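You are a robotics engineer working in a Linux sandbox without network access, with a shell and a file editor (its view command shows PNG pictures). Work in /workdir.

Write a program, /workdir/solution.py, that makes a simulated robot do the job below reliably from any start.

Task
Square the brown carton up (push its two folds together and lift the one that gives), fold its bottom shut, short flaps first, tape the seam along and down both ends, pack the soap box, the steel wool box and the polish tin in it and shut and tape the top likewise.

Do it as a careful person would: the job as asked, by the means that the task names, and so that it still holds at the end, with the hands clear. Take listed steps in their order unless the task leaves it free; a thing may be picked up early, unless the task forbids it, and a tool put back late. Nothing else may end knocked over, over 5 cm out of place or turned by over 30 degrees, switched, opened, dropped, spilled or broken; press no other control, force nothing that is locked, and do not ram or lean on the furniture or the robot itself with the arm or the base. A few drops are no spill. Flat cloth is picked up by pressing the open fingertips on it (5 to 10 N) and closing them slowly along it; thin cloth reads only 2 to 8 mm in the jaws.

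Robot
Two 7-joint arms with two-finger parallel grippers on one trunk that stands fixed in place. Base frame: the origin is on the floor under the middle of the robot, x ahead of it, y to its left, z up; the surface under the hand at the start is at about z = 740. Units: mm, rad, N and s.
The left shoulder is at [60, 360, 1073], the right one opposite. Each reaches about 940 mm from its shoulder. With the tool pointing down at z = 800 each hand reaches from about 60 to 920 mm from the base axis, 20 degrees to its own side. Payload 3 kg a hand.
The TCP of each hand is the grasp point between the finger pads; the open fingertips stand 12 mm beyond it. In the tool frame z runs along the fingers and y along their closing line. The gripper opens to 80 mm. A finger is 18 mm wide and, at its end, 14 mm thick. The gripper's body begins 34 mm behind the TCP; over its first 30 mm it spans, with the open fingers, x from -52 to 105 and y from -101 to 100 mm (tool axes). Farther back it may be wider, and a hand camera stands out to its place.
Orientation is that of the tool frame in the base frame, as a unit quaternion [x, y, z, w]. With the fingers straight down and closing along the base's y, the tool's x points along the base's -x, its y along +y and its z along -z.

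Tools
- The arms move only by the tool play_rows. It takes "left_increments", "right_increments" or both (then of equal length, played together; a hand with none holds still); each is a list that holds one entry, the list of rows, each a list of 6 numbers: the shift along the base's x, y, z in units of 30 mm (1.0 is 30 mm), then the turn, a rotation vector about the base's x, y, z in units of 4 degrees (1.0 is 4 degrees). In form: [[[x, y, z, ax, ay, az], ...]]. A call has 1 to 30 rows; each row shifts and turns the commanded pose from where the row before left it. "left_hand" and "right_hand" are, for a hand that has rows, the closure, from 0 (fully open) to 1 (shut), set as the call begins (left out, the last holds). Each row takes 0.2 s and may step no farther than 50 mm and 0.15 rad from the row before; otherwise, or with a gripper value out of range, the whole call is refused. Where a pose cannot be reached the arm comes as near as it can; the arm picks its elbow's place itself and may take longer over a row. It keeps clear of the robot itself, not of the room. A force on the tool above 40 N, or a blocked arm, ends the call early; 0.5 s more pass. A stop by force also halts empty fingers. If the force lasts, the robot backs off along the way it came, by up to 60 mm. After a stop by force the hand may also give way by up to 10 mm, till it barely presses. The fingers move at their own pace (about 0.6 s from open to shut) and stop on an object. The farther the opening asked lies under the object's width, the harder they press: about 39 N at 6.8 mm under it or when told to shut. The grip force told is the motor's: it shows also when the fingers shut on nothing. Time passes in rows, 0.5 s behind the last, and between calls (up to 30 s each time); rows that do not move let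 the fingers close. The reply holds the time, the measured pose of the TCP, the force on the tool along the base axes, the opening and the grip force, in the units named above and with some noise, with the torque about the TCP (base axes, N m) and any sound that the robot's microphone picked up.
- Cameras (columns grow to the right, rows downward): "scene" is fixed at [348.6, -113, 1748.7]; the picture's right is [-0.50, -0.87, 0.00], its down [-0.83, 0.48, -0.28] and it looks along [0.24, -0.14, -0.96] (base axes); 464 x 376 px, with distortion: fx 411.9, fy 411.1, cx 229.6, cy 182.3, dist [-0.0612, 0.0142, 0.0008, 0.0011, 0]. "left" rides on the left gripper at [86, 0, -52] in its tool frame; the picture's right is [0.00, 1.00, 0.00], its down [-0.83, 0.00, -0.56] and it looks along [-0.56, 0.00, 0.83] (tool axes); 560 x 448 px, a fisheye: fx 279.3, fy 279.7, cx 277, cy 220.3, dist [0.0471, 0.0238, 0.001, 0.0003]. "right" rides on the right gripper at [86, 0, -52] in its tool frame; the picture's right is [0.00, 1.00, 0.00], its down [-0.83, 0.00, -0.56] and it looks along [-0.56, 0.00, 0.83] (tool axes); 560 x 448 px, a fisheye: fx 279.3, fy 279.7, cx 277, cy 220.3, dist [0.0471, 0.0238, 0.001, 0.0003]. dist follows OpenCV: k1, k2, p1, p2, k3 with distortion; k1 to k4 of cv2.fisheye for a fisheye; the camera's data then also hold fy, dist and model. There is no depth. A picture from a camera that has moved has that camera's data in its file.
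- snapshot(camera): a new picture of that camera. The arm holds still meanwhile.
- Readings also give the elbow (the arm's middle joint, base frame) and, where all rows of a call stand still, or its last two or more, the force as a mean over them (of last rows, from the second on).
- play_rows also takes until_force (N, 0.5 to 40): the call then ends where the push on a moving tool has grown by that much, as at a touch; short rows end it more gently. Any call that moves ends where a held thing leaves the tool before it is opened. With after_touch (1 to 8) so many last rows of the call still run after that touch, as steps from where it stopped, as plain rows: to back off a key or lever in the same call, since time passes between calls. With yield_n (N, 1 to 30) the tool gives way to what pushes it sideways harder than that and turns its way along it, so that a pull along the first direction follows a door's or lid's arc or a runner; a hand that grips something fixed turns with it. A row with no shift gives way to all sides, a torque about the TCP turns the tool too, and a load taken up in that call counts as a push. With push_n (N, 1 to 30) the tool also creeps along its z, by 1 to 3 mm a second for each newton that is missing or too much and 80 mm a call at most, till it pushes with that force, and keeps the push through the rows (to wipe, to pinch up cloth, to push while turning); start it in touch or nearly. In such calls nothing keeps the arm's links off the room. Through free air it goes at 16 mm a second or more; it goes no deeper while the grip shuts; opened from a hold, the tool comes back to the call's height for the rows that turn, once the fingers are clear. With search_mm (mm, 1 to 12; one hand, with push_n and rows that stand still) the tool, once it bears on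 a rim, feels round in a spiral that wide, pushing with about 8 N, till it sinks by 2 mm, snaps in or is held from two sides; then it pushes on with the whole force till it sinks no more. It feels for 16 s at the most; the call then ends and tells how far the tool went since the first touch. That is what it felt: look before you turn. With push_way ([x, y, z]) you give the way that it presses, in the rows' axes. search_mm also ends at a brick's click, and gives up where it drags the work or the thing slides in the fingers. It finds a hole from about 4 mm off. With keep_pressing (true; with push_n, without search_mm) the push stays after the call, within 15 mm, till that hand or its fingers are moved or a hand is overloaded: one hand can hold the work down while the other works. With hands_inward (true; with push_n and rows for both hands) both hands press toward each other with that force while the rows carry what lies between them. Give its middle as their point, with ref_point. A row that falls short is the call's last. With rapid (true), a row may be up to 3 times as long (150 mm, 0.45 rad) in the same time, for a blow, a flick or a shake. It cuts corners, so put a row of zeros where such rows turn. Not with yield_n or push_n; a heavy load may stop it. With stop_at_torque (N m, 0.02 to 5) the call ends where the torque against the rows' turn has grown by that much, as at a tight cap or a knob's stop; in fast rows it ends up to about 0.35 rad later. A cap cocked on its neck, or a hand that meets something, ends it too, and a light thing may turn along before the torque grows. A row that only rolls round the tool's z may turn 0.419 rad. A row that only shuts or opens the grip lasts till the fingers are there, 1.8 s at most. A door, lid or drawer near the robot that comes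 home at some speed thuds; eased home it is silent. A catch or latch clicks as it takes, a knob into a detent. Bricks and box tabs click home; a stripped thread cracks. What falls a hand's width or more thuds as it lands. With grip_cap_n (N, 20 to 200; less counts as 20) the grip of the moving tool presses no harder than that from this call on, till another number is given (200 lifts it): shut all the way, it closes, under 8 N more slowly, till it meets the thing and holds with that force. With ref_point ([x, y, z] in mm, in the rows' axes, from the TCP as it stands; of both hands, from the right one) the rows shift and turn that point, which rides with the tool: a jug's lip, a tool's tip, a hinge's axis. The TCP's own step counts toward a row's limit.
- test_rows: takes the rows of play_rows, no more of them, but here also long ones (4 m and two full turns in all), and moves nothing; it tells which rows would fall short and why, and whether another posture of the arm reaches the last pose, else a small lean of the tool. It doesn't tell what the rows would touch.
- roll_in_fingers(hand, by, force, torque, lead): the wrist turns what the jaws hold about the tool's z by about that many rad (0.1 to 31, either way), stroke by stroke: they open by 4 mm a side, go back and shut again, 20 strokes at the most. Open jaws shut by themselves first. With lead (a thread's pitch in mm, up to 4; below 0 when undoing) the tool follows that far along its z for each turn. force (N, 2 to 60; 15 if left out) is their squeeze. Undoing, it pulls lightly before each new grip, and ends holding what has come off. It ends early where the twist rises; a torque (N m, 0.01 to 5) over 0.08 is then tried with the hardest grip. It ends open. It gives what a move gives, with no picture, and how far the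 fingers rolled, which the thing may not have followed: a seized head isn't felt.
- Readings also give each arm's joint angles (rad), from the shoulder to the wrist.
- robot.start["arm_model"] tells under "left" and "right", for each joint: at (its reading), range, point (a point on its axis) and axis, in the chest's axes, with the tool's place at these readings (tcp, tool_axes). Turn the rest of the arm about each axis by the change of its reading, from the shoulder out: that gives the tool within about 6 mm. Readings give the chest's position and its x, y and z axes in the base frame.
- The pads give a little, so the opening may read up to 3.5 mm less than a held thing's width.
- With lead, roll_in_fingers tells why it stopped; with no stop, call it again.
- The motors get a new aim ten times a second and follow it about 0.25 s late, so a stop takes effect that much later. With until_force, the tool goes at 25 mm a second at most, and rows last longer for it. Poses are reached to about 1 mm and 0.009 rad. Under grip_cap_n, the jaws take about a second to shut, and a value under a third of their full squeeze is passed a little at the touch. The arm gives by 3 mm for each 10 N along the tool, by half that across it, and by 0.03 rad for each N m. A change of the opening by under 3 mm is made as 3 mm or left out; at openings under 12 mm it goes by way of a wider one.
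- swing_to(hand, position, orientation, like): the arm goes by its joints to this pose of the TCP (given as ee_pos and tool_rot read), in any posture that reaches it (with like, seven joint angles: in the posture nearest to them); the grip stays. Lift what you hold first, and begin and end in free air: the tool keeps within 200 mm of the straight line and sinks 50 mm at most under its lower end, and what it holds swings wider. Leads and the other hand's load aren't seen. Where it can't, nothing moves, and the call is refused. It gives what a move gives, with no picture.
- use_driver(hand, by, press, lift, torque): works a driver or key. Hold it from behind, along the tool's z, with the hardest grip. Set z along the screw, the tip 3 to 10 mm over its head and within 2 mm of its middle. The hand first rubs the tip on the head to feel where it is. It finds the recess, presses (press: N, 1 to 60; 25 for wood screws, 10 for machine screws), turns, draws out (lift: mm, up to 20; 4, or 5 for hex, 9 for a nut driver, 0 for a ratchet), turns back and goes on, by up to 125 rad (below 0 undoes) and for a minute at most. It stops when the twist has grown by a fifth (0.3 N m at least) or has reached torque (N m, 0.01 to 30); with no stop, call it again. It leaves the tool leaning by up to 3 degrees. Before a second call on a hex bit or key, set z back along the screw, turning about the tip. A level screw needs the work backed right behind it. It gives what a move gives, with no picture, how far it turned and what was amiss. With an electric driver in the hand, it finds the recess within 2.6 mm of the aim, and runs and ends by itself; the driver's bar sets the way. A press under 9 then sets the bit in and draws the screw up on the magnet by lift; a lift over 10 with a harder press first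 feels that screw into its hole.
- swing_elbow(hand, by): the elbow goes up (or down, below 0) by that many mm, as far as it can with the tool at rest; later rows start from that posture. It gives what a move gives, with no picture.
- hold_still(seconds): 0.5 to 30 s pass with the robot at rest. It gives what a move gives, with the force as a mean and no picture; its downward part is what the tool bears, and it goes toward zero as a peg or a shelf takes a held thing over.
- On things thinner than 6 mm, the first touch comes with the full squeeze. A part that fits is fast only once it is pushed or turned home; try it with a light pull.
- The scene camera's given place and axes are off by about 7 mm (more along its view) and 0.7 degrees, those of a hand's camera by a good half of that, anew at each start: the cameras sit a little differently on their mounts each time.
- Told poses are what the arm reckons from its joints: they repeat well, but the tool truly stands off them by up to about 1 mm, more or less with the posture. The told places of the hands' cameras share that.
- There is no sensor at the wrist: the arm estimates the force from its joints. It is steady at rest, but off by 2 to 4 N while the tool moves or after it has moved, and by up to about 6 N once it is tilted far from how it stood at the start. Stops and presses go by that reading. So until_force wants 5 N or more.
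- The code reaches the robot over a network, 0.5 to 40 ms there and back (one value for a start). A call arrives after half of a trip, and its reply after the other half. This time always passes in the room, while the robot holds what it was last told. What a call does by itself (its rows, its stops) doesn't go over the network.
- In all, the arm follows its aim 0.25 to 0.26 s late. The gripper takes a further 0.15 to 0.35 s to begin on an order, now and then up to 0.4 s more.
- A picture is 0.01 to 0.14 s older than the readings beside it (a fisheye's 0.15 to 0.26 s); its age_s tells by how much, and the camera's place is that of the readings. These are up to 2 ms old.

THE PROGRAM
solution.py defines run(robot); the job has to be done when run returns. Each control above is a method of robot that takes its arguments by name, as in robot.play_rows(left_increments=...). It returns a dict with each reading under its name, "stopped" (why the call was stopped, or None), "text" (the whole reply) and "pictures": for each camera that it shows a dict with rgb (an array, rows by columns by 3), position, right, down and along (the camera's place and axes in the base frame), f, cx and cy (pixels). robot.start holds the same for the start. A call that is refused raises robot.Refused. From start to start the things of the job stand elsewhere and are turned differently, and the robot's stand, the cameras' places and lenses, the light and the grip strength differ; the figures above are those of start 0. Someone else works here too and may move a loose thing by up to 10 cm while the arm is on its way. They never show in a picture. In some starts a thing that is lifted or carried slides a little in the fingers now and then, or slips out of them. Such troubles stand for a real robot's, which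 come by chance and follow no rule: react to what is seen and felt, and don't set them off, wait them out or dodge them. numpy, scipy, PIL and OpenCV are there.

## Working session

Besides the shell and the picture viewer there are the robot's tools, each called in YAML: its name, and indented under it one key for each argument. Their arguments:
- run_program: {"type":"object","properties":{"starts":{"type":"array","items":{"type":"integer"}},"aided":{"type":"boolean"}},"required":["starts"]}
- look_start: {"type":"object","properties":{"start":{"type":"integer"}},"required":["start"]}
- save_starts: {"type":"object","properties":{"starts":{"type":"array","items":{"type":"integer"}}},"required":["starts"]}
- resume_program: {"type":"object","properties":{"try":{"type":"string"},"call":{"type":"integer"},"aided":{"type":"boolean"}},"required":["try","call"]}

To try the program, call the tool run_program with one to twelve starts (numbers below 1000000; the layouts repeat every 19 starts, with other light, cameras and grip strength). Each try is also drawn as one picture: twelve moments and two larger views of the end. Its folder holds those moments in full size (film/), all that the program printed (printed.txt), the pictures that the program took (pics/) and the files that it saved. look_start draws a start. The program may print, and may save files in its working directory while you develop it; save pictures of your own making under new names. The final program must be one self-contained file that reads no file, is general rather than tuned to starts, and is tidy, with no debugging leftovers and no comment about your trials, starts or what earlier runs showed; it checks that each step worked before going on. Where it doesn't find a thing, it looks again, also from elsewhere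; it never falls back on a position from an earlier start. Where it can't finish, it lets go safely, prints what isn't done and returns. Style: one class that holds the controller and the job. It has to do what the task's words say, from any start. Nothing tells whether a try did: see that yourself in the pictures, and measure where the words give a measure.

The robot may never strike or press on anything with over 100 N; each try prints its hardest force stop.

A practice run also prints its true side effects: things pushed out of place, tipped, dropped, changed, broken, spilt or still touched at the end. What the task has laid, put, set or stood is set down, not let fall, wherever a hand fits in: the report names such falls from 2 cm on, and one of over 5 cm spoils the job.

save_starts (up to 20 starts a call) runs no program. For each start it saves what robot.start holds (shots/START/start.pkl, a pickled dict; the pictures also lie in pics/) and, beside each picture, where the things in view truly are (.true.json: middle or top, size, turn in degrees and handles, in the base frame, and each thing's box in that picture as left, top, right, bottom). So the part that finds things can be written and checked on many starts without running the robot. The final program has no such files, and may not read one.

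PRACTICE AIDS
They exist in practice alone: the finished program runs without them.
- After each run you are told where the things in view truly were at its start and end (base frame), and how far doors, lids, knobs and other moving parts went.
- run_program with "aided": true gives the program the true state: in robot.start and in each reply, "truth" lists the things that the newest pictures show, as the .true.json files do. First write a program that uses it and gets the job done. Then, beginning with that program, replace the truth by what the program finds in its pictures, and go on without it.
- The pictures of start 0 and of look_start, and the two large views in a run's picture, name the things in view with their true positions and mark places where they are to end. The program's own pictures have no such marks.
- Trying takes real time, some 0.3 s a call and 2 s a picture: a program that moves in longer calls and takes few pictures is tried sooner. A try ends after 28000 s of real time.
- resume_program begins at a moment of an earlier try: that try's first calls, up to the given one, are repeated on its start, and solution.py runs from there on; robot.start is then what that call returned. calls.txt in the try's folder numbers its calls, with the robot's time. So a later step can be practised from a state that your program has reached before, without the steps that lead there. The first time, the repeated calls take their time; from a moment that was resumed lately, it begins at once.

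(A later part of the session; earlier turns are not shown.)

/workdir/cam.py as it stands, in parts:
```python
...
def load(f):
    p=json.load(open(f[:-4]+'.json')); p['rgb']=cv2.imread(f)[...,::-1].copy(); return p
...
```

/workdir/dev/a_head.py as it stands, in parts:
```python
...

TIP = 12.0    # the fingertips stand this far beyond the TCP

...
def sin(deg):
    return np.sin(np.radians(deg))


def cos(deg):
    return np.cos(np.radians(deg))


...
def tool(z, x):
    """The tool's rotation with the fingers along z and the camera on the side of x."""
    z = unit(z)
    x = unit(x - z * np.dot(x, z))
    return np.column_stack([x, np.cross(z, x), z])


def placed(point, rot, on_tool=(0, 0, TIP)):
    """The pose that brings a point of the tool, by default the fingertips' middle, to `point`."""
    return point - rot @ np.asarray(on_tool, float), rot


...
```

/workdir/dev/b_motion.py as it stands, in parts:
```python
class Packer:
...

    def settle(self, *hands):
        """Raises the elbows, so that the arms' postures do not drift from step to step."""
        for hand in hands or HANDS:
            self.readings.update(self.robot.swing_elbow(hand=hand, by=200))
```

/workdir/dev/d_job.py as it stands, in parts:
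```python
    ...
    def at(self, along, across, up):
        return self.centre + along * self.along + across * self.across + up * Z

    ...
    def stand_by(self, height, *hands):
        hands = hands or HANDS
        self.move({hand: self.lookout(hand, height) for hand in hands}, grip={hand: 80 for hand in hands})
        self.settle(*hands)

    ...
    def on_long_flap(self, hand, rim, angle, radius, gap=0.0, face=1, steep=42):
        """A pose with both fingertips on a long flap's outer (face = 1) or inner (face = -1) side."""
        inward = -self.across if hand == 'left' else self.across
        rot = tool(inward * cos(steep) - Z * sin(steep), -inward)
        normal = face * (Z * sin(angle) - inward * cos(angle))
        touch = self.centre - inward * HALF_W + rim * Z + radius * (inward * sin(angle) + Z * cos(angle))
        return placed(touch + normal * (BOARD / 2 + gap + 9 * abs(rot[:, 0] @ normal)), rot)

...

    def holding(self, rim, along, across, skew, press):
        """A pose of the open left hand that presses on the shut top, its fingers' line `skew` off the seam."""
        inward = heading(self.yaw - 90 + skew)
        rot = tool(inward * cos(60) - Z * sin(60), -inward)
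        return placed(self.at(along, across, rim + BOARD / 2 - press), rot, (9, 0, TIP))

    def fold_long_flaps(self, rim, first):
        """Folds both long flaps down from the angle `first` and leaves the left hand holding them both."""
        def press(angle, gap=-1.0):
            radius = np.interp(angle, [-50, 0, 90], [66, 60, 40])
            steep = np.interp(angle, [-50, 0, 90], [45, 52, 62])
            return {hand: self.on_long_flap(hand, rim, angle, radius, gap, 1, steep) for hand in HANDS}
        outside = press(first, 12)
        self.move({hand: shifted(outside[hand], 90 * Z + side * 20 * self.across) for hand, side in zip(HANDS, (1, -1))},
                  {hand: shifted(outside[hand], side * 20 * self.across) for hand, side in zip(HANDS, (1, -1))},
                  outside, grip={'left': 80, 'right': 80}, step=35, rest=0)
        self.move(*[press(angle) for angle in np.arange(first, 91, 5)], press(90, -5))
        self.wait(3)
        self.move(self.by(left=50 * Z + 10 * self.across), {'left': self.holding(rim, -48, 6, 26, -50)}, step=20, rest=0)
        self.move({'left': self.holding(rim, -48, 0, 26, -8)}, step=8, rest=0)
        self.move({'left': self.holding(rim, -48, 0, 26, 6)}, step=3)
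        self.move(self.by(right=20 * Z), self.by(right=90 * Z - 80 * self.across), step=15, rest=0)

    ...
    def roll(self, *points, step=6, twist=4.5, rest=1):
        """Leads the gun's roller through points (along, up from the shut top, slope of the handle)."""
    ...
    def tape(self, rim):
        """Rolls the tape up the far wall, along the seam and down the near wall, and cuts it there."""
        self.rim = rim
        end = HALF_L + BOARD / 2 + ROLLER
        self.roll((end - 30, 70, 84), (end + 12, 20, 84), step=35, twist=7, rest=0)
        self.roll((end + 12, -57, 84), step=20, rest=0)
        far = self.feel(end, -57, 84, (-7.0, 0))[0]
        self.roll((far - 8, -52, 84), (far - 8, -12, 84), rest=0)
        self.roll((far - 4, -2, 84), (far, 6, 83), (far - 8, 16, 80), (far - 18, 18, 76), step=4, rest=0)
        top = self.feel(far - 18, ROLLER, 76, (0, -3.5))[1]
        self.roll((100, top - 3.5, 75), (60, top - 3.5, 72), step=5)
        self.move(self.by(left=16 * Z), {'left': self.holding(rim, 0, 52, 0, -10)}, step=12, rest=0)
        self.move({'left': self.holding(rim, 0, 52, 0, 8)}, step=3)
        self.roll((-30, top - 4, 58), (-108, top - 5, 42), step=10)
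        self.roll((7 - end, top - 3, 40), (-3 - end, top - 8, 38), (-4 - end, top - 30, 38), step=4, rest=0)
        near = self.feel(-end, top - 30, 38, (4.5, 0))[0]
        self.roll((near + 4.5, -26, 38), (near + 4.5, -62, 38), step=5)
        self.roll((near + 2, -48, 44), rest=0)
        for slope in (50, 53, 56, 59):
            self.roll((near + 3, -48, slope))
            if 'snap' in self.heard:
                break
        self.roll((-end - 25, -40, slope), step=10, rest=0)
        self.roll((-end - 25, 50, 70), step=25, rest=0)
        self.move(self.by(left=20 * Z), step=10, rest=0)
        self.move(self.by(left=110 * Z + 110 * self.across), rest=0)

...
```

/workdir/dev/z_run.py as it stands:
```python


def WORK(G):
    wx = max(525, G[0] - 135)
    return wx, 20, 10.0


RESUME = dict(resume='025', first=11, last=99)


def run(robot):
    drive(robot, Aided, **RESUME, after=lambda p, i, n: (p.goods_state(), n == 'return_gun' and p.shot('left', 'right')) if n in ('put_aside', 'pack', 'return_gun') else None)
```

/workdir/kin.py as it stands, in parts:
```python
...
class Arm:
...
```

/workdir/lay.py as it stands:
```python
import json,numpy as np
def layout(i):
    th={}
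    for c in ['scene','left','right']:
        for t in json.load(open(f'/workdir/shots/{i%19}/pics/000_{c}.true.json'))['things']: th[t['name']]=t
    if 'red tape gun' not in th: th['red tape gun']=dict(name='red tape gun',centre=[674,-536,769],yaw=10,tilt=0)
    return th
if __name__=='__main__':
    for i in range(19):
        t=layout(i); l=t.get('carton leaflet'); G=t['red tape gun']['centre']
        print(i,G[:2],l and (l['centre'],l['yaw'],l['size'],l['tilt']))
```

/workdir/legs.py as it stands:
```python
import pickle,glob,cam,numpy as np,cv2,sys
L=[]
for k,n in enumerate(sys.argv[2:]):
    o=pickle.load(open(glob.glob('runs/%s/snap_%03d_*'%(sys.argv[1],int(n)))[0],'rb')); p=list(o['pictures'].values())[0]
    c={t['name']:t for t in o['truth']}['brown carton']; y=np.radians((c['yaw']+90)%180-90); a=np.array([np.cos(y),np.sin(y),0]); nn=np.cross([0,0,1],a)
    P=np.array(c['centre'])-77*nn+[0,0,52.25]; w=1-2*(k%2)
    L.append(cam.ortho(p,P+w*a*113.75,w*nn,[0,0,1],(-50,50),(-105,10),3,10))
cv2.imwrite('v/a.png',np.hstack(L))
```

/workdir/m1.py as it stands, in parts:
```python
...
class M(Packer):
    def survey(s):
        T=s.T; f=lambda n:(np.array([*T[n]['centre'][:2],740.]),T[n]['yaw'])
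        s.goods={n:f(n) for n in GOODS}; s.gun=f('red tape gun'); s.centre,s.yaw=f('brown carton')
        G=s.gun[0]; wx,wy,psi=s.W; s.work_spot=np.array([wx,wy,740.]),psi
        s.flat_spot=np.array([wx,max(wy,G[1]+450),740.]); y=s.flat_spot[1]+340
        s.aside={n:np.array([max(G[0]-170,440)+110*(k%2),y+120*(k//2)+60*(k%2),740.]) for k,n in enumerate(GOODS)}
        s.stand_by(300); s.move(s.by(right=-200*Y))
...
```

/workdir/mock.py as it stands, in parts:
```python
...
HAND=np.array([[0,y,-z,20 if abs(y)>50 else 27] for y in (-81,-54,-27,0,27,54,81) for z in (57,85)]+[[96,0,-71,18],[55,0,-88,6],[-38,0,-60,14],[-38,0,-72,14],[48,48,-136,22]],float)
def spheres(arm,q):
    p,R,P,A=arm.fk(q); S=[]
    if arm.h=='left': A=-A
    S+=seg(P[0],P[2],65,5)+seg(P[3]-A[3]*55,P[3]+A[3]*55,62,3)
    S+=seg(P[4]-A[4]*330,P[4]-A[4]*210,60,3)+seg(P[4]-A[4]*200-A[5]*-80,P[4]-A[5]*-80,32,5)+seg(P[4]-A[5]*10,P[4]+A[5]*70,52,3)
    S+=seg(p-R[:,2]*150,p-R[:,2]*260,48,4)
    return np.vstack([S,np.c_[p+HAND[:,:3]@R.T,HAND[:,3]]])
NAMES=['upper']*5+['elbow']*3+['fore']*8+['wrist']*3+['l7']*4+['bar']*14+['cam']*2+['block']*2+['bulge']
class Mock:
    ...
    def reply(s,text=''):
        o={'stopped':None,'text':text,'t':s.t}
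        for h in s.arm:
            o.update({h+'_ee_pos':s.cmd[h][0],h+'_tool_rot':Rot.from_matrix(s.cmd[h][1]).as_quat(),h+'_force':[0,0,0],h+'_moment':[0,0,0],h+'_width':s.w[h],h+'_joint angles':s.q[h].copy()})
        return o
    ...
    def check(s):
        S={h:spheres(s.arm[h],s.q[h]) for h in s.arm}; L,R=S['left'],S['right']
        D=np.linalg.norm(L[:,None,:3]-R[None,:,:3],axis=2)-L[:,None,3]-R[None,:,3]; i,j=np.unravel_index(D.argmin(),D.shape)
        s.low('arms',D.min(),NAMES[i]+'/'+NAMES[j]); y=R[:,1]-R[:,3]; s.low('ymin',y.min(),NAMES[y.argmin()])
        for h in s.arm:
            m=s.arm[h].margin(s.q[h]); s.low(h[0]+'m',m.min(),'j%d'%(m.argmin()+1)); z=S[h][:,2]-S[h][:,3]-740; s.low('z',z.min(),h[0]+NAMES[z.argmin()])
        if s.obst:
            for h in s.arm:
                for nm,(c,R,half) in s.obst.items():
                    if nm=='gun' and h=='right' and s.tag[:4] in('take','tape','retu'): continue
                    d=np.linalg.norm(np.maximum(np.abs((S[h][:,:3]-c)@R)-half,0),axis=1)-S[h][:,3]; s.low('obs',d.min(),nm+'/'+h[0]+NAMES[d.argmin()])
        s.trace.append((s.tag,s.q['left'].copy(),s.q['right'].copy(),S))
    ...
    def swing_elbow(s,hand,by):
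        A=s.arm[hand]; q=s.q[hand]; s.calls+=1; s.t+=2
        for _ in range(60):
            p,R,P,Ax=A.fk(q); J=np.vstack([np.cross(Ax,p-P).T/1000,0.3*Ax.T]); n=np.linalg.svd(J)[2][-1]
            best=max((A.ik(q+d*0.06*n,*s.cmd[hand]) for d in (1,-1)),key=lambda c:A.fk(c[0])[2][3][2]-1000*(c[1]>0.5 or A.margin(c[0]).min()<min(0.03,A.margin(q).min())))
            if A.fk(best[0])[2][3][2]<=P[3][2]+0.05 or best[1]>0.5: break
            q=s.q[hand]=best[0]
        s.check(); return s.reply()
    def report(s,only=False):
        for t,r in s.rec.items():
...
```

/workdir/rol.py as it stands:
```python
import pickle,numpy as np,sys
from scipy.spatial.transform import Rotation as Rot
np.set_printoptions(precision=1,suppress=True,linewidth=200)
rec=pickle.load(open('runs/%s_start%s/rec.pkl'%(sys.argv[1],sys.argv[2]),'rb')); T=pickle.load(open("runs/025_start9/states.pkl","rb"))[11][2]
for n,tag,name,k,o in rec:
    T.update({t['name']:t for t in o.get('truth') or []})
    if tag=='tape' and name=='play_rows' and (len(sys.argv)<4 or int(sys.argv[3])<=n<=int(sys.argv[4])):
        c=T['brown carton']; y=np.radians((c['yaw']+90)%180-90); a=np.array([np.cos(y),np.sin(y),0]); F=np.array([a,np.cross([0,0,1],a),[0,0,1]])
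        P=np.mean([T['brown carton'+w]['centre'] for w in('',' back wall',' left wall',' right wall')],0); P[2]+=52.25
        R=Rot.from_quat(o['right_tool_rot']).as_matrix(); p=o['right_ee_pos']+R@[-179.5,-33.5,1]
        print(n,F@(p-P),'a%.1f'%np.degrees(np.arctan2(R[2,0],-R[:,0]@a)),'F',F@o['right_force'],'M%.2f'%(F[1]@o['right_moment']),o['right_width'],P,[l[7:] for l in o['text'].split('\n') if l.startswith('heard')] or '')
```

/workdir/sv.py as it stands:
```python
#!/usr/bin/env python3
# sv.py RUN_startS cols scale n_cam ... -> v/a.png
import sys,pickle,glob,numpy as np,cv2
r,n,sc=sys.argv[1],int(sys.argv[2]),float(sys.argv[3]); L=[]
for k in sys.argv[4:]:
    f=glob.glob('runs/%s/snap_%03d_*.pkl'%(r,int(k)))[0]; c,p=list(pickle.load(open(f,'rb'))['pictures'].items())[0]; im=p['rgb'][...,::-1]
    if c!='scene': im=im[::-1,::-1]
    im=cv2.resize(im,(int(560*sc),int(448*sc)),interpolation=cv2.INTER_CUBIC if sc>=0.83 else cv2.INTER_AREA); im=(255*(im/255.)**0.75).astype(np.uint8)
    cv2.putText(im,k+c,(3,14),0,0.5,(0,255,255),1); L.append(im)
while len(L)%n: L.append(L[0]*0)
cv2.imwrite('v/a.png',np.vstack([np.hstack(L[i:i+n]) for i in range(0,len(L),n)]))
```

```bash
cd /workdir && python3 - <<'E'
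s=open('mock.py').read()
s=s.replace("""        s.check(); return s.reply()
    def report""","""        d=np.random.choice([-1,1])
        for _ in range(np.random.randint(s.wobble+1)):
            p,R,P,Ax=A.fk(q); J=np.vstack([np.cross(Ax,p-P).T/1000,0.3*Ax.T]); n=np.linalg.svd(J)[2][-1]; n*=np.sign(n[0])
            q=s.q[hand]=A.ik(q+d*0.1*n,*s.cmd[hand])[0]
        s.check(); return s.reply()
    wobble=0
    def report""")
open('mock.py','w').write(s)
s=open('dev/d_job.py').read()
s=s.replace("[45, 52, 62]","STEEP")
open('dev/d_job.py','w').write(s)
s=open('dev/a_head.py').read()
s=s.replace("TIP = 12.0","STEEP = [45, 52, 50]\nTIP = 12.0")
open('dev/a_head.py','w').write(s)
E
cat > sc2.py <<'E'
"""sc2.py steps N variant...   variant = python statements run in m1's namespace; W=(wy,psi) nominal"""
import m1,mock,lay,sys,numpy as np
from multiprocessing import Pool
steps=eval(sys.argv[1]); N=int(sys.argv[2])
def f(a):
    v,k=a; np.random.seed(k); m1.W=(20,10); m1.WX=(520,600); exec(v,m1.__dict__); U=np.random.uniform
    r=mock.Mock(9); r.wobble=7; m=m1.M(r); m.T=lay.layout(9); wx=np.interp(k%4,[0,1,3],[m1.WX[0],m1.WX[0]+10,m1.WX[1]]); m.W=(wx,*m1.W); m.survey(); m.stand_by(296)
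    m.centre,m.yaw=m.work_spot[0]+[U(-8,8),U(-10,10),0],m.W[1]+U(-2,2); r.rec={}
    for i,(fn,*a) in enumerate(m.steps()):
        if i in steps: r.tag=str(i); fn(*a)
    return r.rec
if __name__=='__main__':
    for v in sys.argv[3:]:
        with Pool(2) as p: R=p.map(f,[(v,k) for k in range(N)])
        print(v)
        for t in R[0]:
            o='  '+t
            for key in ('lm','rm','arms','dq'):
                L=sorted(r[t][key] for r in R); o+=' | %s %.2f %s (%.2f, %.2f)'%(key,*L[0],L[len(L)//4][0],L[len(L)//2][0])
            print(o)
E
time python3 sc2.py "[19,20,21]" 16 "STEEP=[42,42,42]" "STEEP=[45,52,50]" "STEEP=[55,55,48]" "STEEP=[55,55,48];W=(0,12)" "STEEP=[55,55,48];W=(-20,14)"
```

```text
STEEP=[42,42,42]
  19 | lm 0.00 j1 (0.00, 0.31) | rm 0.55 j4 (0.57, 0.68) | arms 31.14 wrist/fore (45.97, 45.99) | dq -1.81 l (-0.70, -0.51)
  20 | lm 0.00 j1 (0.00, 0.51) | rm 0.61 j4 (0.63, 0.65) | arms 129.96 wrist/bar (137.45, 144.65) | dq -0.28 r (-0.15, -0.14)
  21 | lm 0.00 j1 (0.00, 0.37) | rm 0.18 j4 (0.21, 0.32) | arms 33.67 fore/elbow (41.15, 49.40) | dq -0.42 l (-0.27, -0.22)
STEEP=[45,52,50]
  19 | lm 0.00 j1 (0.00, 0.32) | rm 0.55 j4 (0.57, 0.68) | arms 11.85 wrist/fore (27.51, 38.64) | dq -0.67 l (-0.51, -0.41)
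  20 | lm 0.00 j1 (0.00, 0.51) | rm 0.61 j4 (0.63, 0.65) | arms 120.62 wrist/wrist (129.39, 137.86) | dq -0.36 r (-0.17, -0.13)
  21 | lm 0.00 j1 (0.00, 0.36) | rm 0.18 j4 (0.21, 0.32) | arms 37.44 wrist/cam (41.20, 49.40) | dq -0.37 l (-0.26, -0.22)
STEEP=[55,55,48]
  19 | lm 0.00 j1 (0.28, 0.35) | rm 0.57 j4 (0.59, 0.69) | arms 18.52 wrist/fore (35.60, 40.51) | dq -0.66 l (-0.51, -0.44)
  20 | lm 0.00 j1 (0.36, 0.53) | rm 0.61 j4 (0.63, 0.65) | arms 121.68 wrist/wrist (131.35, 135.97) | dq -0.34 r (-0.14, -0.13)
  21 | lm 0.00 j1 (0.29, 0.36) | rm 0.18 j4 (0.21, 0.32) | arms 37.44 wrist/cam (42.01, 49.41) | dq -0.53 l (-0.28, -0.22)
STEEP=[55,55,48];W=(0,12)
  19 | lm 0.44 j4 (0.50, 0.60) | rm 0.28 j1 (0.48, 0.60) | arms 15.88 wrist/wrist (32.76, 33.86) | dq -0.33 r (-0.28, -0.27)
  20 | lm 0.61 j6 (0.71, 0.74) | rm 0.48 j4 (0.50, 0.56) | arms 125.81 wrist/wrist (129.30, 131.48) | dq -0.38 r (-0.18, -0.15)
  21 | lm 0.54 j4 (0.61, 0.65) | rm 0.06 j4 (0.09, 0.18) | arms 42.60 wrist/bar (44.31, 47.70) | dq -0.23 r (-0.16, -0.13)
STEEP=[55,55,48];W=(-20,14)
  19 | lm 0.56 j4 (0.60, 0.69) | rm 0.14 j1 (0.27, 0.35) | arms 8.09 wrist/wrist (24.24, 28.61) | dq -0.45 r (-0.24, -0.22)
  20 | lm 0.72 j4 (0.76, 0.79) | rm 0.25 j3 (0.31, 0.39) | arms 123.52 wrist/wrist (127.88, 131.93) | dq -0.44 r (-0.21, -0.19)
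  21 | lm 0.70 j4 (0.74, 0.77) | rm 0.00 j5 (0.01, 0.03) | arms 35.58 wrist/bar (37.80, 41.17) | dq -0.25 r (-0.15, -0.14)
real	0m19.980s
user	0m38.869s
sys	0m0.243s
```

```bash
cd /workdir && python3 - <<'E'
s=open('dev/b_motion.py').read()
a=s.index("\n    def settle")
s=s[:a]+'''    def settle(self, hand):
        """Brings the arm back to its elbow-up posture, from which it drifts while it works."""
        position, rot = self.aim[hand]
        self.readings.update(self.robot.swing_to(hand=hand, position=position.tolist(), like=ELBOW_UP,
                                                 orientation=Rotation.from_matrix(rot).as_quat().tolist()))

'''
open('dev/b_motion.py','w').write(s)
s=open('dev/d_job.py').read()
s=s.replace("        self.settle(*hands)","        for hand in hands:\n            self.settle(hand)").replace("STEEP","[55, 55, 48]")
s=s.replace("top - 3, 40)","top - 3, 42)").replace(", 38)",", 42)").replace(", 38,",", 42,").replace("(4.5, 0)","(5.0, 0)").replace("near + 4.5","near + 5")
open('dev/d_job.py','w').write(s)
s=open('dev/a_head.py').read()
s=s.replace("STEEP = [45, 52, 50]\n","ELBOW_UP = [0.55, -0.3, 0.0, 2.45, 0.0, 0.97, -0.2]\n")
open('dev/a_head.py','w').write(s)
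s=open('mock.py').read()
s=s.replace("    wobble=0\n","""    def swing_to(s,hand,position,orientation,like):
        A=s.arm[hand]; s.cmd[hand]=(np.array(position),Rot.from_quat(orientation).as_matrix()); q=np.array(like); s.calls+=1; s.t+=1.5
        for _ in range(4): q=A.ik(q+0.7*(np.array(like)-q),*s.cmd[hand])[0]
        s.q[hand]=q; s.check(); return s.reply()
    wobble=0
""")
open('mock.py','w').write(s)
E
grep -n "42" dev/d_job.py | head -20; python3 sc2.py "[19,20,21]" 16 "W=(10,11)" "W=(0,10)"; ./rs 029 18 99
```

```text
195:    def on_long_flap(self, hand, rim, angle, radius, gap=0.0, face=1, steep=42):
295:        self.roll((-30, top - 4, 58), (-108, top - 5, 42), step=10)
296:        self.roll((7 - end, top - 3, 42), (-3 - end, top - 8, 42), (-4 - end, top - 30, 42), step=4, rest=0)
297:        near = self.feel(-end, top - 30, 42, (5.0, 0))[0]
298:        self.roll((near + 5, -26, 42), (near + 5, -62, 42), step=5)
317:                (self.pack, 'polish tin', 1, 33, 42), (self.pack, 'soap box', -1, 25, 21), (self.pack, 'steel wool box', 0, 25, 21),
W=(10,11)
  19 | lm 0.38 j4 (0.40, 0.52) | rm 0.52 j4 (0.55, 0.66) | arms 34.52 wrist/wrist (37.15, 40.54) | dq -0.33 l (-0.32, -0.31)
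  20 | lm 0.67 j6 (0.69, 0.71) | rm 0.55 j4 (0.57, 0.63) | arms 129.21 wrist/wrist (129.48, 130.84) | dq -0.14 r (-0.13, -0.13)
  21 | lm 0.44 j4 (0.46, 0.58) | rm 0.13 j4 (0.16, 0.24) | arms 45.39 wrist/bar (47.62, 49.51) | dq -0.21 l (-0.19, -0.14)
W=(0,10)
  19 | lm 0.47 j4 (0.49, 0.60) | rm 0.46 j4 (0.49, 0.60) | arms 28.51 wrist/wrist (30.48, 36.69) | dq -0.26 r (-0.26, -0.25)
  20 | lm 0.72 j4 (0.75, 0.76) | rm 0.48 j4 (0.50, 0.58) | arms 127.57 wrist/wrist (128.66, 132.94) | dq -0.15 r (-0.14, -0.14)
  21 | lm 0.60 j4 (0.62, 0.74) | rm 0.11 j4 (0.13, 0.19) | arms 40.72 wrist/bar (42.58, 49.26) | dq -0.13 r (-0.13, -0.12)
```

resume_program:
  try: "029_start9"
  call: 229
  aided: true

```text
start 9: the program ran to its end; ended at 580 s after 67 calls; force stops 0; side effects: none; picture: runs/030_start9/film.png
truly, at the start (base frame, mm): brown carton middle [593.0, -142.0, 742.0], turned -113.0 degrees; soap box middle [680.0, 79.0, 757.0], turned -169.0 degrees; brown carton inside top [552.0, -124.0, 818.0], turned -113.0 degrees; steel wool box middle [537.0, 79.0, 760.0], turned 134.0 degrees; polish tin middle [403.0, -63.0, 756.0], turned -105.0 degrees; brown carton back bottom flap middle [452.0, -245.0, 751.0], turned to 0.0 degrees (shut 90.0, open 0.0); brown carton back wall middle [534.0, -280.0, 751.0], turned to 178.0 degrees (shut 90.0, open 0.0); orange cloth middle [763.0, 230.0, 766.0], its own corners [[837.0, 193.0, 743.0], [753.0, 278.0, 743.0], [665.0, 285.0, 743.0], [762.0, 106.0, 743.0]], 28% lying open; brown carton back top flap middle [616.0, -315.0, 751.0], turned to 0.0 degrees (shut 90.0, open 0.0); brown carton front bottom flap middle [512.0, -107.0, 742.0], turned to 0.0 degrees (shut 90.0, open 0.0);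 brown carton left bottom flap middle [529.0, -76.0, 748.0], turned to 0.0 degrees (shut 90.0, open 0.0); red tape gun middle [574.0, -536.0, 769.0], turned 10.0 degrees; brown carton left wall middle [607.0, -110.0, 748.0], turned to 2.0 degrees (shut 90.0, open 0.0); brown carton front top flap middle [675.0, -177.0, 742.0], turned to 0.0 degrees (shut 90.0, open 0.0); brown carton left top flap middle [685.0, -143.0, 748.0], turned to 0.0 degrees (shut 90.0, open 0.0)
truly, at the end (base frame, mm): brown carton middle [497.0, 67.0, 792.0], turned 12.0 degrees; brown carton left top flap middle [442.0, -24.0, 839.0], turned to 90.0 degrees (shut 90.0, open 0.0); brown carton back top flap middle [522.0, -46.0, 843.0], turned to 90.2 degrees (shut 90.0, open 0.0); brown carton front top flap middle [506.0, 29.0, 843.0], turned to 90.3 degrees (shut 90.0, open 0.0); brown carton back wall middle [530.0, -83.0, 792.0], turned to 90.0 degrees (shut 90.0, open 0.0); brown carton left wall middle [405.0, -33.0, 792.0], turned to 90.0 degrees (shut 90.0, open 0.0); brown carton right top flap middle [586.0, 8.0, 839.0], turned to 90.0 degrees (shut 90.0, open 0.0); brown carton right wall middle [623.0, 16.0, 792.0], turned to 90.0 degrees (shut 90.0, open 0.0)
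truly, parts that move: brown carton back bottom flap turns from 90 (shut) to 0 (open) degrees: 0 at the start, 0 to 90.3 on the way, 90 at the end; brown carton back wall turns from 90 (shut) to 0 (open) degrees: 178 at the start, 89.4 to 178 on the way, 90 at the end; brown carton back top flap turns from 90 (shut) to 0 (open) degrees: 0 at the start, -71.5 to 90.3 on the way, 90.2 at the end; brown carton front bottom flap turns from 90 (shut) to 0 (open) degrees: 0 at the start, 0 to 90.3 on the way, 90 at the end; brown carton left bottom flap turns from 90 (shut) to 0 (open) degrees: 0 at the start, 0 to 90.1 on the way, 89.7 at the end; brown carton left wall turns from 90 (shut) to 0 (open) degrees: 2 at the start, 2 to 90.6 on the way, 90 at the end; brown carton front top flap turns from 90 (shut) to 0 (open) degrees: 0 at the start, -70.8 to 90.3 on the way, 90.3 at the end; brown carton left top flap turns from 90 (shut) to 0 (open) degrees: 0 at the start, -1.7 to 138.6 on the way, 90 at the end
```

```bash
cd /workdir && ./lg 030 9 12 99; python3 rol.py 030 9; ls runs/030_start9/snap*| tr '\n' ' ' | sed 's/runs.030_start9.//g'; python3 - <<'E'
import pickle,numpy as np
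np.set_printoptions(precision=2,suppress=True,linewidth=200)
rec=pickle.load(open('runs/030_start9/rec.pkl','rb'))
for n,tag,name,k,o in rec:
    if 235<n<243 and name!='snapshot': print(n,name[:5],o['t'],np.array(o['left_joint angles']),np.array(o['left_ee_pos']),np.array(o['right_joint angles']),o['right_ee_pos'],k.get('position'))
E
```

```text
== step 18 fold_short_flaps [102.75, 146] after call 229 t=443
 located: off [-0.5 0. 0. ] 0
@232 L0,1,1 w80 R-2,-1,2 w80 [495,67,792] y13 t90 B90,90,89,89 T-39,-39,-1,0 W90
@233 R6,0,4 w80 [498,68,792] T-39,-39,138,137
@235 [497,68,792]
@236 R0,-2,2 w80 T-39,-39,83,83
== step 19 fold_long_flaps [102.75, -46] after call 239 t=472
 located: off [2.2 0.5 0. ] -0.3
@243 L0,-6,11 w80 R-2,3,14 w80 [497,67,792] y12 T90,90,90,90 W89
@245 L-2,-1,0 w80 T90,50,90,90
@246 T90,81,90,90
@247 L-2,-1,15 w80 T90,90,90,90
@248 R0,-2,0 w80
== step 20 take_gun [] after call 248 t=493
== step 21 tape [102.75] after call 253 t=504
 located: off [0. -1.2 0. ] -0.2
@258 R7,-2,-7 w22
 note: heard: rip
 note: heard: snap, rip, rip
@261 R0,-1,5 w22
 note: heard: rip
 note: heard: rip
@263 L-1,-2,0 w80
@264 L-4,-1,20 w80
@265 R2,-3,0 w22 j4:0.16 W90
 note: the left forearm leant on something, up to 14 N
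 note: heard: rip, rip, rip, rip, rip
@266 R2,-3,-4 w22 j4:0.12
@267 R-4,-3,-5 w22 j4:0.14
 note: heard: rip
@268 R-2,-5,-5 w22 j4:0.20
 note: heard: rip, snap, rip
@269 R1,-5,-6 w22 j4:0.18
 note: heard: snap, rip, snap
@271 R1,-2,-4 w22 j4:0.13
@273 L0,-1,0 w80
== step 22 return_gun [] after call 274 t=549
@276 R-1,-2,2 w22
 located: off [0.2 0.5 0. ] 0.3
 goods soap [442, -4, 764] y103 t0; stee [511, 12, 764] y102 t0; poli [580, 54, 763] y-120 t0; red [577, -534, 769] y10 t0;
256 [138.3  -0.5  20.5] a83.6 F [ 1.2 -2.2 -5.3] M0.13 21.9 [513.5  -8.8 844.2] 
257 [137.4   0.2 -55.6] a83.7 F [ 2.1 -2.6 -4.9] M0.03 21.9 [513.5  -8.8 844.2] 
258 [124.7  -0.8 -56.2] a82.3 F [ 6.3 -3.2 -7.3] M-0.59 21.9 [513.5  -8.8 844.2] ['rip']
259 [123.4  -0.5 -11.5] a82.0 F [ 4.9 -1.3 -7.3] M-0.84 22.1 [513.5  -8.8 844.2] ['snap, rip, rip']
260 [105.3  -0.1  18.6] a76.0 F [ 1.6 -1.8 -4.4] M0.03 21.9 [513.5  -8.8 844.2] 
261 [106.6   0.   12.7] a75.8 F [ 0.1 -1.3  5. ] M0.25 21.9 [513.5  -8.8 844.2] ['rip']
262 [63.1 -0.9 12.9] a71.2 F [ 1.6 -2.1  3.8] M-0.15 21.9 [513.5  -8.8 844.2] ['rip']
263 [62.8 -1.  13. ] a71.3 F [ 1.  -2.8  5.5] M-0.14 21.9 [513.5  -8.8 844.2] 
264 [62.2 -0.9 12.9] a71.2 F [ 1.3 -2.4  4.6] M-0.17 21.9 [513.5  -8.8 844.2] 
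265 [-106.4   -2.2   11.6] a40.9 F [ 0.9 -3.4  0.2] M-0.51 22.1 [513.5  -8.5 844.2] ['rip, rip, rip, rip, rip']
266 [-131.6   -1.4  -17.2] a42.1 F [ 0.9 -3.  -4. ] M0.17 21.9 [513.5  -8.5 844.2] 
267 [-126.5   -1.9  -19.2] a43.0 F [-4.7 -2.1 -5.2] M0.82 22.1 [513.8  -8.2 844.2] ['rip']
268 [-126.2   -2.4  -63.3] a42.9 F [-3.5 -4.6 -5. ] M0.71 22.1 [514.   -8.2 844.2] ['rip, snap, rip']
269 [-126.2   -2.7  -47.6] a44.2 F [-0.2 -4.7 -5.5] M0.43 22.1 [514.   -8.2 844.2] 
270 [-126.9   -2.5  -48.4] a50.4 F [-3.5 -4.  -6.3] M0.47 22.1 [514.   -8.2 844.2] ['snap, rip, snap']
271 [-151.8   -2.9  -39.1] a49.6 F [ 0.7 -2.3 -3.7] M0.19 22.1 [514.   -8.2 844.2] 
272 [-151.7   -2.2   51.4] a69.5 F [ 3.3 -2.7 -5.3] M0.04 22.1 [514.   -8.2 844.2] 
273 [-151.5   -3.    50.7] a69.8 F [ 2.4 -2.5 -6.2] M0.10 22.1 [513.8  -8.2 844.2] 
274 [-151.8   -2.8   50.8] a69.8 F [ 1.9 -1.4 -6.1] M0.09 22.1 [513.8  -8.2 844.2] 
snap_230_left.pkl snap_231_right.pkl snap_240_left.pkl snap_241_right.pkl snap_254_left.pkl snap_255_right.pkl snap_283_left.pkl snap_284_right.pkl snap_286_left.pkl snap_291_left.pkl snap_295_left.pkl snap_296_right.pkl 236 play_ 466.9 [ 0.6   0.48 -0.07  1.7   0.04  0.95 -0.83] [637.   17.9 954.5] [ 1.16 -0.11 -0.39  2.63 -0.41  0.43 -0.67] [391.1, -36.5, 941.1] None
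237 play_ 469.4 [ 0.68 -0.3  -0.14  2.48 -0.05  0.95 -0.12] [ 435.5  137.5 1039.6] [ 1.03 -0.32 -0.48  2.47 -0.18  0.97 -0.02] [438.2, -139.5, 1036.9] None
238 swing 470.3 [ 0.53 -0.29  0.    2.49  0.    0.95 -0.17] [ 435.1  139.8 1035.8] [ 1.03 -0.32 -0.48  2.47 -0.18  0.97 -0.02] [438.4, -139.4, 1036.9] [435.0, 140.0, 1035.75]
239 swing 471.9 [ 0.53 -0.29  0.    2.48  0.    0.95 -0.17] [ 434.9  139.5 1035.9] [ 0.53 -0.29  0.01  2.49  0.    0.95 -0.17] [435.2, -140.0, 1036.1] [435.0, -140.0, 1035.75]
242 play_ 475.1 [ 1.01  0.13 -0.56  2.53  1.45  0.53 -2.19] [481.6 136.3 881.6] [ 0.58  0.3  -0.32  2.25  1.    0.87 -2.29] [545.9, -150.7, 881.7] None
```

```bash
cd /workdir && python3 legs.py 030_start9 286 291 && cp v/a.png v/b.png && ./sv.py 030_start9 2 0.9 286 291 && python3 - <<'E'
import pickle,numpy as np,mock,kin,cv2
a=cv2.imread('v/a.png'); b=cv2.imread('v/b.png'); b=cv2.copyMakeBorder(b,0,0,0,a.shape[1]-b.shape[1],0); cv2.imwrite('v/a.png',np.vstack([a,b]))
rec=pickle.load(open('runs/030_start9/rec.pkl','rb')); A={h:kin.Arm(h) for h in('left','right')}
for n,tag,name,k,o in rec:
    if (263<n<268 or 242<n<248) and name!='snapshot':
        L,R=[mock.spheres(A[h],np.array(o[h+'_joint angles'])) for h in A]
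        D=np.linalg.norm(L[:,None,:3]-R[None,:,:3],axis=2)-L[:,None,3]-R[None,:,3]; i,j=np.unravel_index(D.argmin(),D.shape)
        print(n,np.array(o['left_joint angles']),np.array(o['right_joint angles']),'%.0f'%D.min(),mock.NAMES[i],mock.NAMES[j],o['left_elbow'],o['right_elbow'])
E
```

```text
243 [ 1.03  0.35 -0.45  2.31  1.77  0.61 -2.31] [ 0.66  0.39 -0.21  2.19  1.26  0.85 -2.35] 81 block block [182.0, 225.0, 1344.0] [226.0, -253.9, 1333.9]
244 [ 1.03  0.35 -0.45  2.31  1.77  0.61 -2.31] [ 0.66  0.39 -0.21  2.19  1.26  0.85 -2.35] 81 block block [182.0, 225.0, 1344.0] [226.0, -253.9, 1333.9]
245 [ 1.26  0.24 -0.38  2.37  1.33  0.08 -1.28] [ 0.66  0.39 -0.21  2.19  1.26  0.85 -2.35] 61 block block [135.1, 225.9, 1360.9] [226.0, -253.9, 1333.9]
246 [ 1.24  0.38 -0.34  2.27  1.67  0.09 -1.59] [ 0.66  0.39 -0.21  2.19  1.26  0.85 -2.35] 42 block block [147.0, 191.0, 1339.0] [226.0, -253.9, 1333.9]
247 [ 1.23  0.4  -0.34  2.25  1.74  0.1  -1.66] [ 0.66  0.39 -0.21  2.19  1.26  0.85 -2.35] 40 block block [151.0, 185.0, 1333.8] [226.0, -253.9, 1333.9]
264 [ 1.04  0.34 -0.41  2.31  1.42  0.45 -1.97] [ 0.62  0.37 -0.36  2.09  1.71  1.62  0.39] 76 wrist bar [177.0, 224.0, 1345.9] [228.2, -274.8, 1340.1]
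265 [ 1.04  0.34 -0.41  2.31  1.42  0.45 -1.97] [ 0.65 -0.16 -0.3   2.87  1.68  1.46 -0.45] 100 wrist bar [177.0, 224.0, 1345.9] [97.1, -362.0, 1397.1]
266 [ 1.04  0.34 -0.41  2.31  1.42  0.45 -1.97] [ 0.73 -0.1  -0.37  2.91  1.7   1.49 -0.52] 120 wrist bar [177.0, 224.0, 1345.9] [112.9, -352.0, 1395.0]
267 [ 1.04  0.34 -0.41  2.31  1.42  0.45 -1.97] [ 0.73 -0.08 -0.37  2.89  1.7   1.49 -0.5 ] 115 wrist bar [177.0, 224.0, 1345.9] [118.0, -348.0, 1394.0]
```

View /workdir/v/a.png

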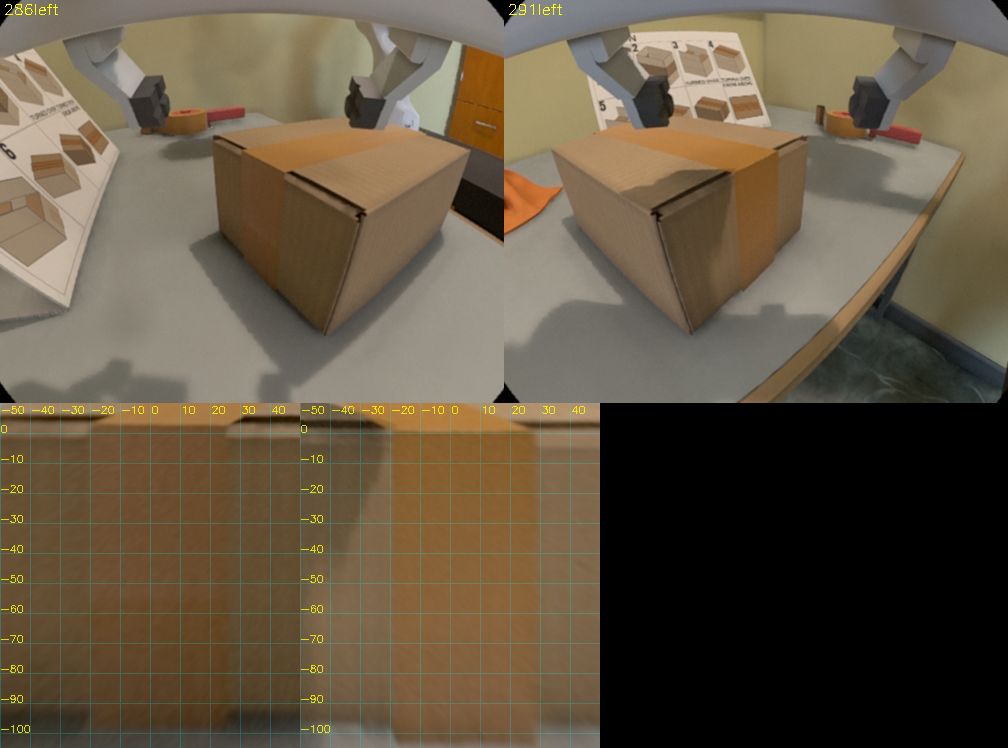

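```bash
cd /workdir && cat kin.py | head -40; python3 - <<'E'
import pickle,numpy as np,mock,kin
rec=pickle.load(open('runs/030_start9/rec.pkl','rb')); A={h:kin.Arm(h) for h in('left','right')}
a=np.array([np.cos(.22),np.sin(.22),0]); F=np.array([a,np.cross([0,0,1],a),[0,0,1]])
for run,nn,P in (('030',264,[513.5,-8.8,844.2]),('029',108,[515,-2.2,918.2])):
  for n,tag,name,k,o in pickle.load(open('runs/%s_start9/rec.pkl'%run,'rb')):
    if n==nn:
        q=np.array(o['left_joint angles']); L=mock.spheres(A['left'],q); print(q)
        for s,nm in list(zip(L,mock.NAMES))[10:23]: print(nm,np.round(F@(s[:3]-P)),s[3])
E
```

```text
import numpy as np, pickle
from scipy.spatial.transform import Rotation as Rot
_s=pickle.load(open('/workdir/shots/0/start.pkl','rb')); AM=_s['arm_model']; CH=np.array([0,0,1073.])
def rodr(a,t):
    K=np.array([[0,-a[2],a[1]],[a[2],0,-a[0]],[-a[1],a[0],0]]); return np.eye(3)+np.sin(t)*K+(1-np.cos(t))*K@K
class Arm:
    def __init__(s,h):
        m=AM[h]; s.h=h; s.at=np.array(m['at']); s.lim=np.array(m['range']); s.pt=np.array(m['point'])+CH
        s.ax=np.array(m['axis']); s.ax/=np.linalg.norm(s.ax,axis=1)[:,None]; s.tcp=np.array(m['tcp'])+CH; s.R=Rot.from_matrix(np.array(m['tool_axes']).T).as_matrix()
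    def fk(s,q):
        R=np.eye(3); t=np.zeros(3); P=[];A=[]
        for i in range(7):
            P.append(R@s.pt[i]+t); A.append(R@s.ax[i])
            M=rodr(s.ax[i],q[i]-s.at[i]); t=t+R@(s.pt[i]-M@s.pt[i]); R=R@M
        return R@s.tcp+t,R@s.R,np.array(P),np.array(A)
    def ik(s,q,p,R,it=8,bias=0.0):
        q=q.copy()
        for _ in range(it):
            p0,R0,P,A=s.fk(q)
            e=np.r_[(p-p0)/1000,0.3*Rot.from_matrix(R@R0.T).as_rotvec()]
            if np.abs(e).max()<2e-4 and _>0: break
            J=np.vstack([np.cross(A,p0-P).T/1000,0.3*A.T])
            u=(2*q-s.lim.sum(1))/(s.lim[:,1]-s.lim[:,0])
            Jp=J.T@np.linalg.inv(J@J.T+1e-5*np.eye(6))
            dq=Jp@e+(np.eye(7)-Jp@J)@(-bias*u**5)
            q=np.clip(q+dq*min(1,0.4/(np.abs(dq).max()+1e-9)),s.lim[:,0],s.lim[:,1])
        p0,R0,P,A=s.fk(q)
        return q,np.linalg.norm(p-p0)+300*Rot.from_matrix(R@R0.T).magnitude()
    def margin(s,q): return np.minimum(q-s.lim[:,0],s.lim[:,1]-q)
[ 1.04  0.34 -0.41  2.31  1.42  0.45 -1.97]
fore [-166.  189.  392.] 60.0
fore [-131.  122.  420.] 32.0
fore [-111.  106.  377.] 32.0
fore [-90.  91. 334.] 32.0
fore [-70.  76. 291.] 32.0
fore [-50.  61. 248.] 32.0
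wrist [-85. 132. 206.] 52.0
wrist [-69. 100. 225.] 52.0
wrist [-54.  69. 243.] 52.0
l7 [ -0. 125. 144.] 48.0
l7 [  0. 143. 176.] 48.0
l7 [  0. 162. 208.] 48.0
l7 [  0. 180. 239.] 48.0
[ 0.91  0.13 -0.3   2.38  1.07  0.44 -1.68]
fore [-175.  232.  367.] 60.0
fore [-163.  159.  399.] 32.0
fore [-142.  139.  359.] 32.0
fore [-121.  118.  319.] 32.0
fore [-100.   97.  279.] 32.0
fore [-79.  76. 238.] 32.0
wrist [-88. 153. 193.] 52.0
wrist [-84. 119. 213.] 52.0
wrist [-80.  84. 233.] 52.0
l7 [  1. 123. 145.] 48.0
l7 [  1. 142. 176.] 48.0
l7 [  1. 160. 208.] 48.0
l7 [  1. 179. 240.] 48.0
```

```bash
cd /workdir
python3 - <<'E'
s=open('dev/d_job.py').read()
s=s.replace("def holding(self, rim, along, across, skew, press):","def holding(self, rim, along, across, skew, steep, press):").replace("rot = tool(inward * cos(60) - Z * sin(60), -inward)\n        return placed(self.at(along, across, rim","rot = tool(inward * cos(steep) - Z * sin(steep), -inward)\n        return placed(self.at(along, across, rim")
s=s.replace(", 26, -50)",", 26, 60, -50)").replace(", 26, -8)",", 26, 60, -8)").replace(", 26, 6)",", 26, 60, 6)").replace("52, 0, -10)","54, 0, 46, -10)").replace("52, 0, 8)","54, 0, 46, 7)")
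s=s.replace("-57, 84","-49, 84").replace("(far - 8, -52, 84)","(far - 8, -45, 84)").replace("(near + 5, -62, 42)","(near + 5, -47, 42)").replace("        self.roll((near + 2, -48, 44), rest=0)\n","").replace("(near + 3, -48, slope)","(near + 4, -47, slope)")
open('dev/d_job.py','w').write(s)
s=open('mock.py').read()
s=s.replace("def spheres(arm,q):","GUN=np.array([[u,0,0,16] for u in range(-10,110,20)]+[[-76+27*np.cos(t),24.5+27*np.sin(t),0,32] for t in np.arange(6)*1.047],float)\ndef spheres(arm,q,gun=False):").replace("    return np.vstack([S,np.c_[p+HAND[:,:3]@R.T,HAND[:,3]]])","    H=np.vstack([HAND,GUN]) if gun else HAND\n    return np.vstack([S,np.c_[p+H[:,:3]@R.T,H[:,3]]])").replace("+['bulge']","+['bulge']+['handle']*6+['roll']*6").replace("S={h:spheres(s.arm[h],s.q[h]) for","S={h:spheres(s.arm[h],s.q[h],h=='right' and s.w[h]==0) for")
open('mock.py','w').write(s)
s=open('dev/z_run.py').read()
s=s.replace("wx, 20, 10.0","wx, 8, 11.0")
open('dev/z_run.py','w').write(s)
E
python3 sc2.py "[9,10,11,13,19,20,21]" 12 "W=(8,11)"; python3 lay.py | cut -c1-60; ./rs - 0 99
```

```text
W=(8,11)
  9 | lm 0.50 j4 (0.52, 0.63) | rm 0.56 j4 (0.58, 0.68) | arms 40.56 block/bar (40.57, 40.59) | dq -0.45 l (-0.43, -0.37)
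  10 | lm 0.61 j4 (0.62, 0.73) | rm 0.56 j4 (0.56, 0.62) | arms 154.17 block/bar (155.31, 156.01) | dq -0.12 r (-0.12, -0.12)
  11 | lm 0.49 j4 (0.51, 0.65) | rm 0.11 j4 (0.13, 0.20) | arms 29.45 block/roll (29.46, 29.47) | dq -0.26 l (-0.25, -0.23)
  13 | lm 0.31 j4 (0.32, 0.44) | rm 0.32 j4 (0.33, 0.42) | arms 91.61 bar/bar (91.73, 91.77) | dq -0.18 l (-0.17, -0.16)
  19 | lm 0.42 j4 (0.44, 0.57) | rm 0.58 j4 (0.59, 0.71) | arms 33.86 wrist/wrist (36.23, 40.55) | dq -0.30 l (-0.30, -0.29)
  20 | lm 0.71 j6 (0.72, 0.75) | rm 0.55 j4 (0.56, 0.62) | arms 129.72 wrist/bar (130.26, 131.81) | dq -0.14 r (-0.14, -0.14)
  21 | lm 0.46 j4 (0.48, 0.62) | rm 0.13 j4 (0.15, 0.23) | arms 29.45 block/roll (29.46, 29.46) | dq -0.18 l (-0.18, -0.18)
0 [574.0, -586.0] None
1 [674.0, -436.0] ([959.0, -167.0, 873.0], -88.0, [420.0, 19
2 [674, -536] None
3 [524.0, -486.0] ([789.0, -180.0, 873.0], -90.0, [420.0, 19
4 [624.0, -436.0] ([944.0, -53.0, 873.0], -97.0, [420.0, 193
5 [574.0, -536.0] ([781.0, -222.0, 873.0], -89.0, [420.0, 19
6 [624.0, -386.0] ([920.0, 25.0, 873.0], -86.0, [420.0, 193.
7 [674.0, -386.0] None
8 [674.0, -386.0] None
9 [574.0, -536.0] None
10 [574.0, -536.0] None
11 [724.0, -386.0] None
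12 [674, -536] None
13 [624.0, -436.0] ([938.0, -50.0, 873.0], -82.0, [420.0, 19
14 [624.0, -436.0] ([889.0, -130.0, 873.0], -90.0, [420.0, 1
15 [624.0, -536.0] None
16 [624.0, -436.0] None
17 [574.0, -486.0] None
18 [524.0, -536.0] ([780.0, -136.0, 873.0], -85.0, [420.0, 1
```

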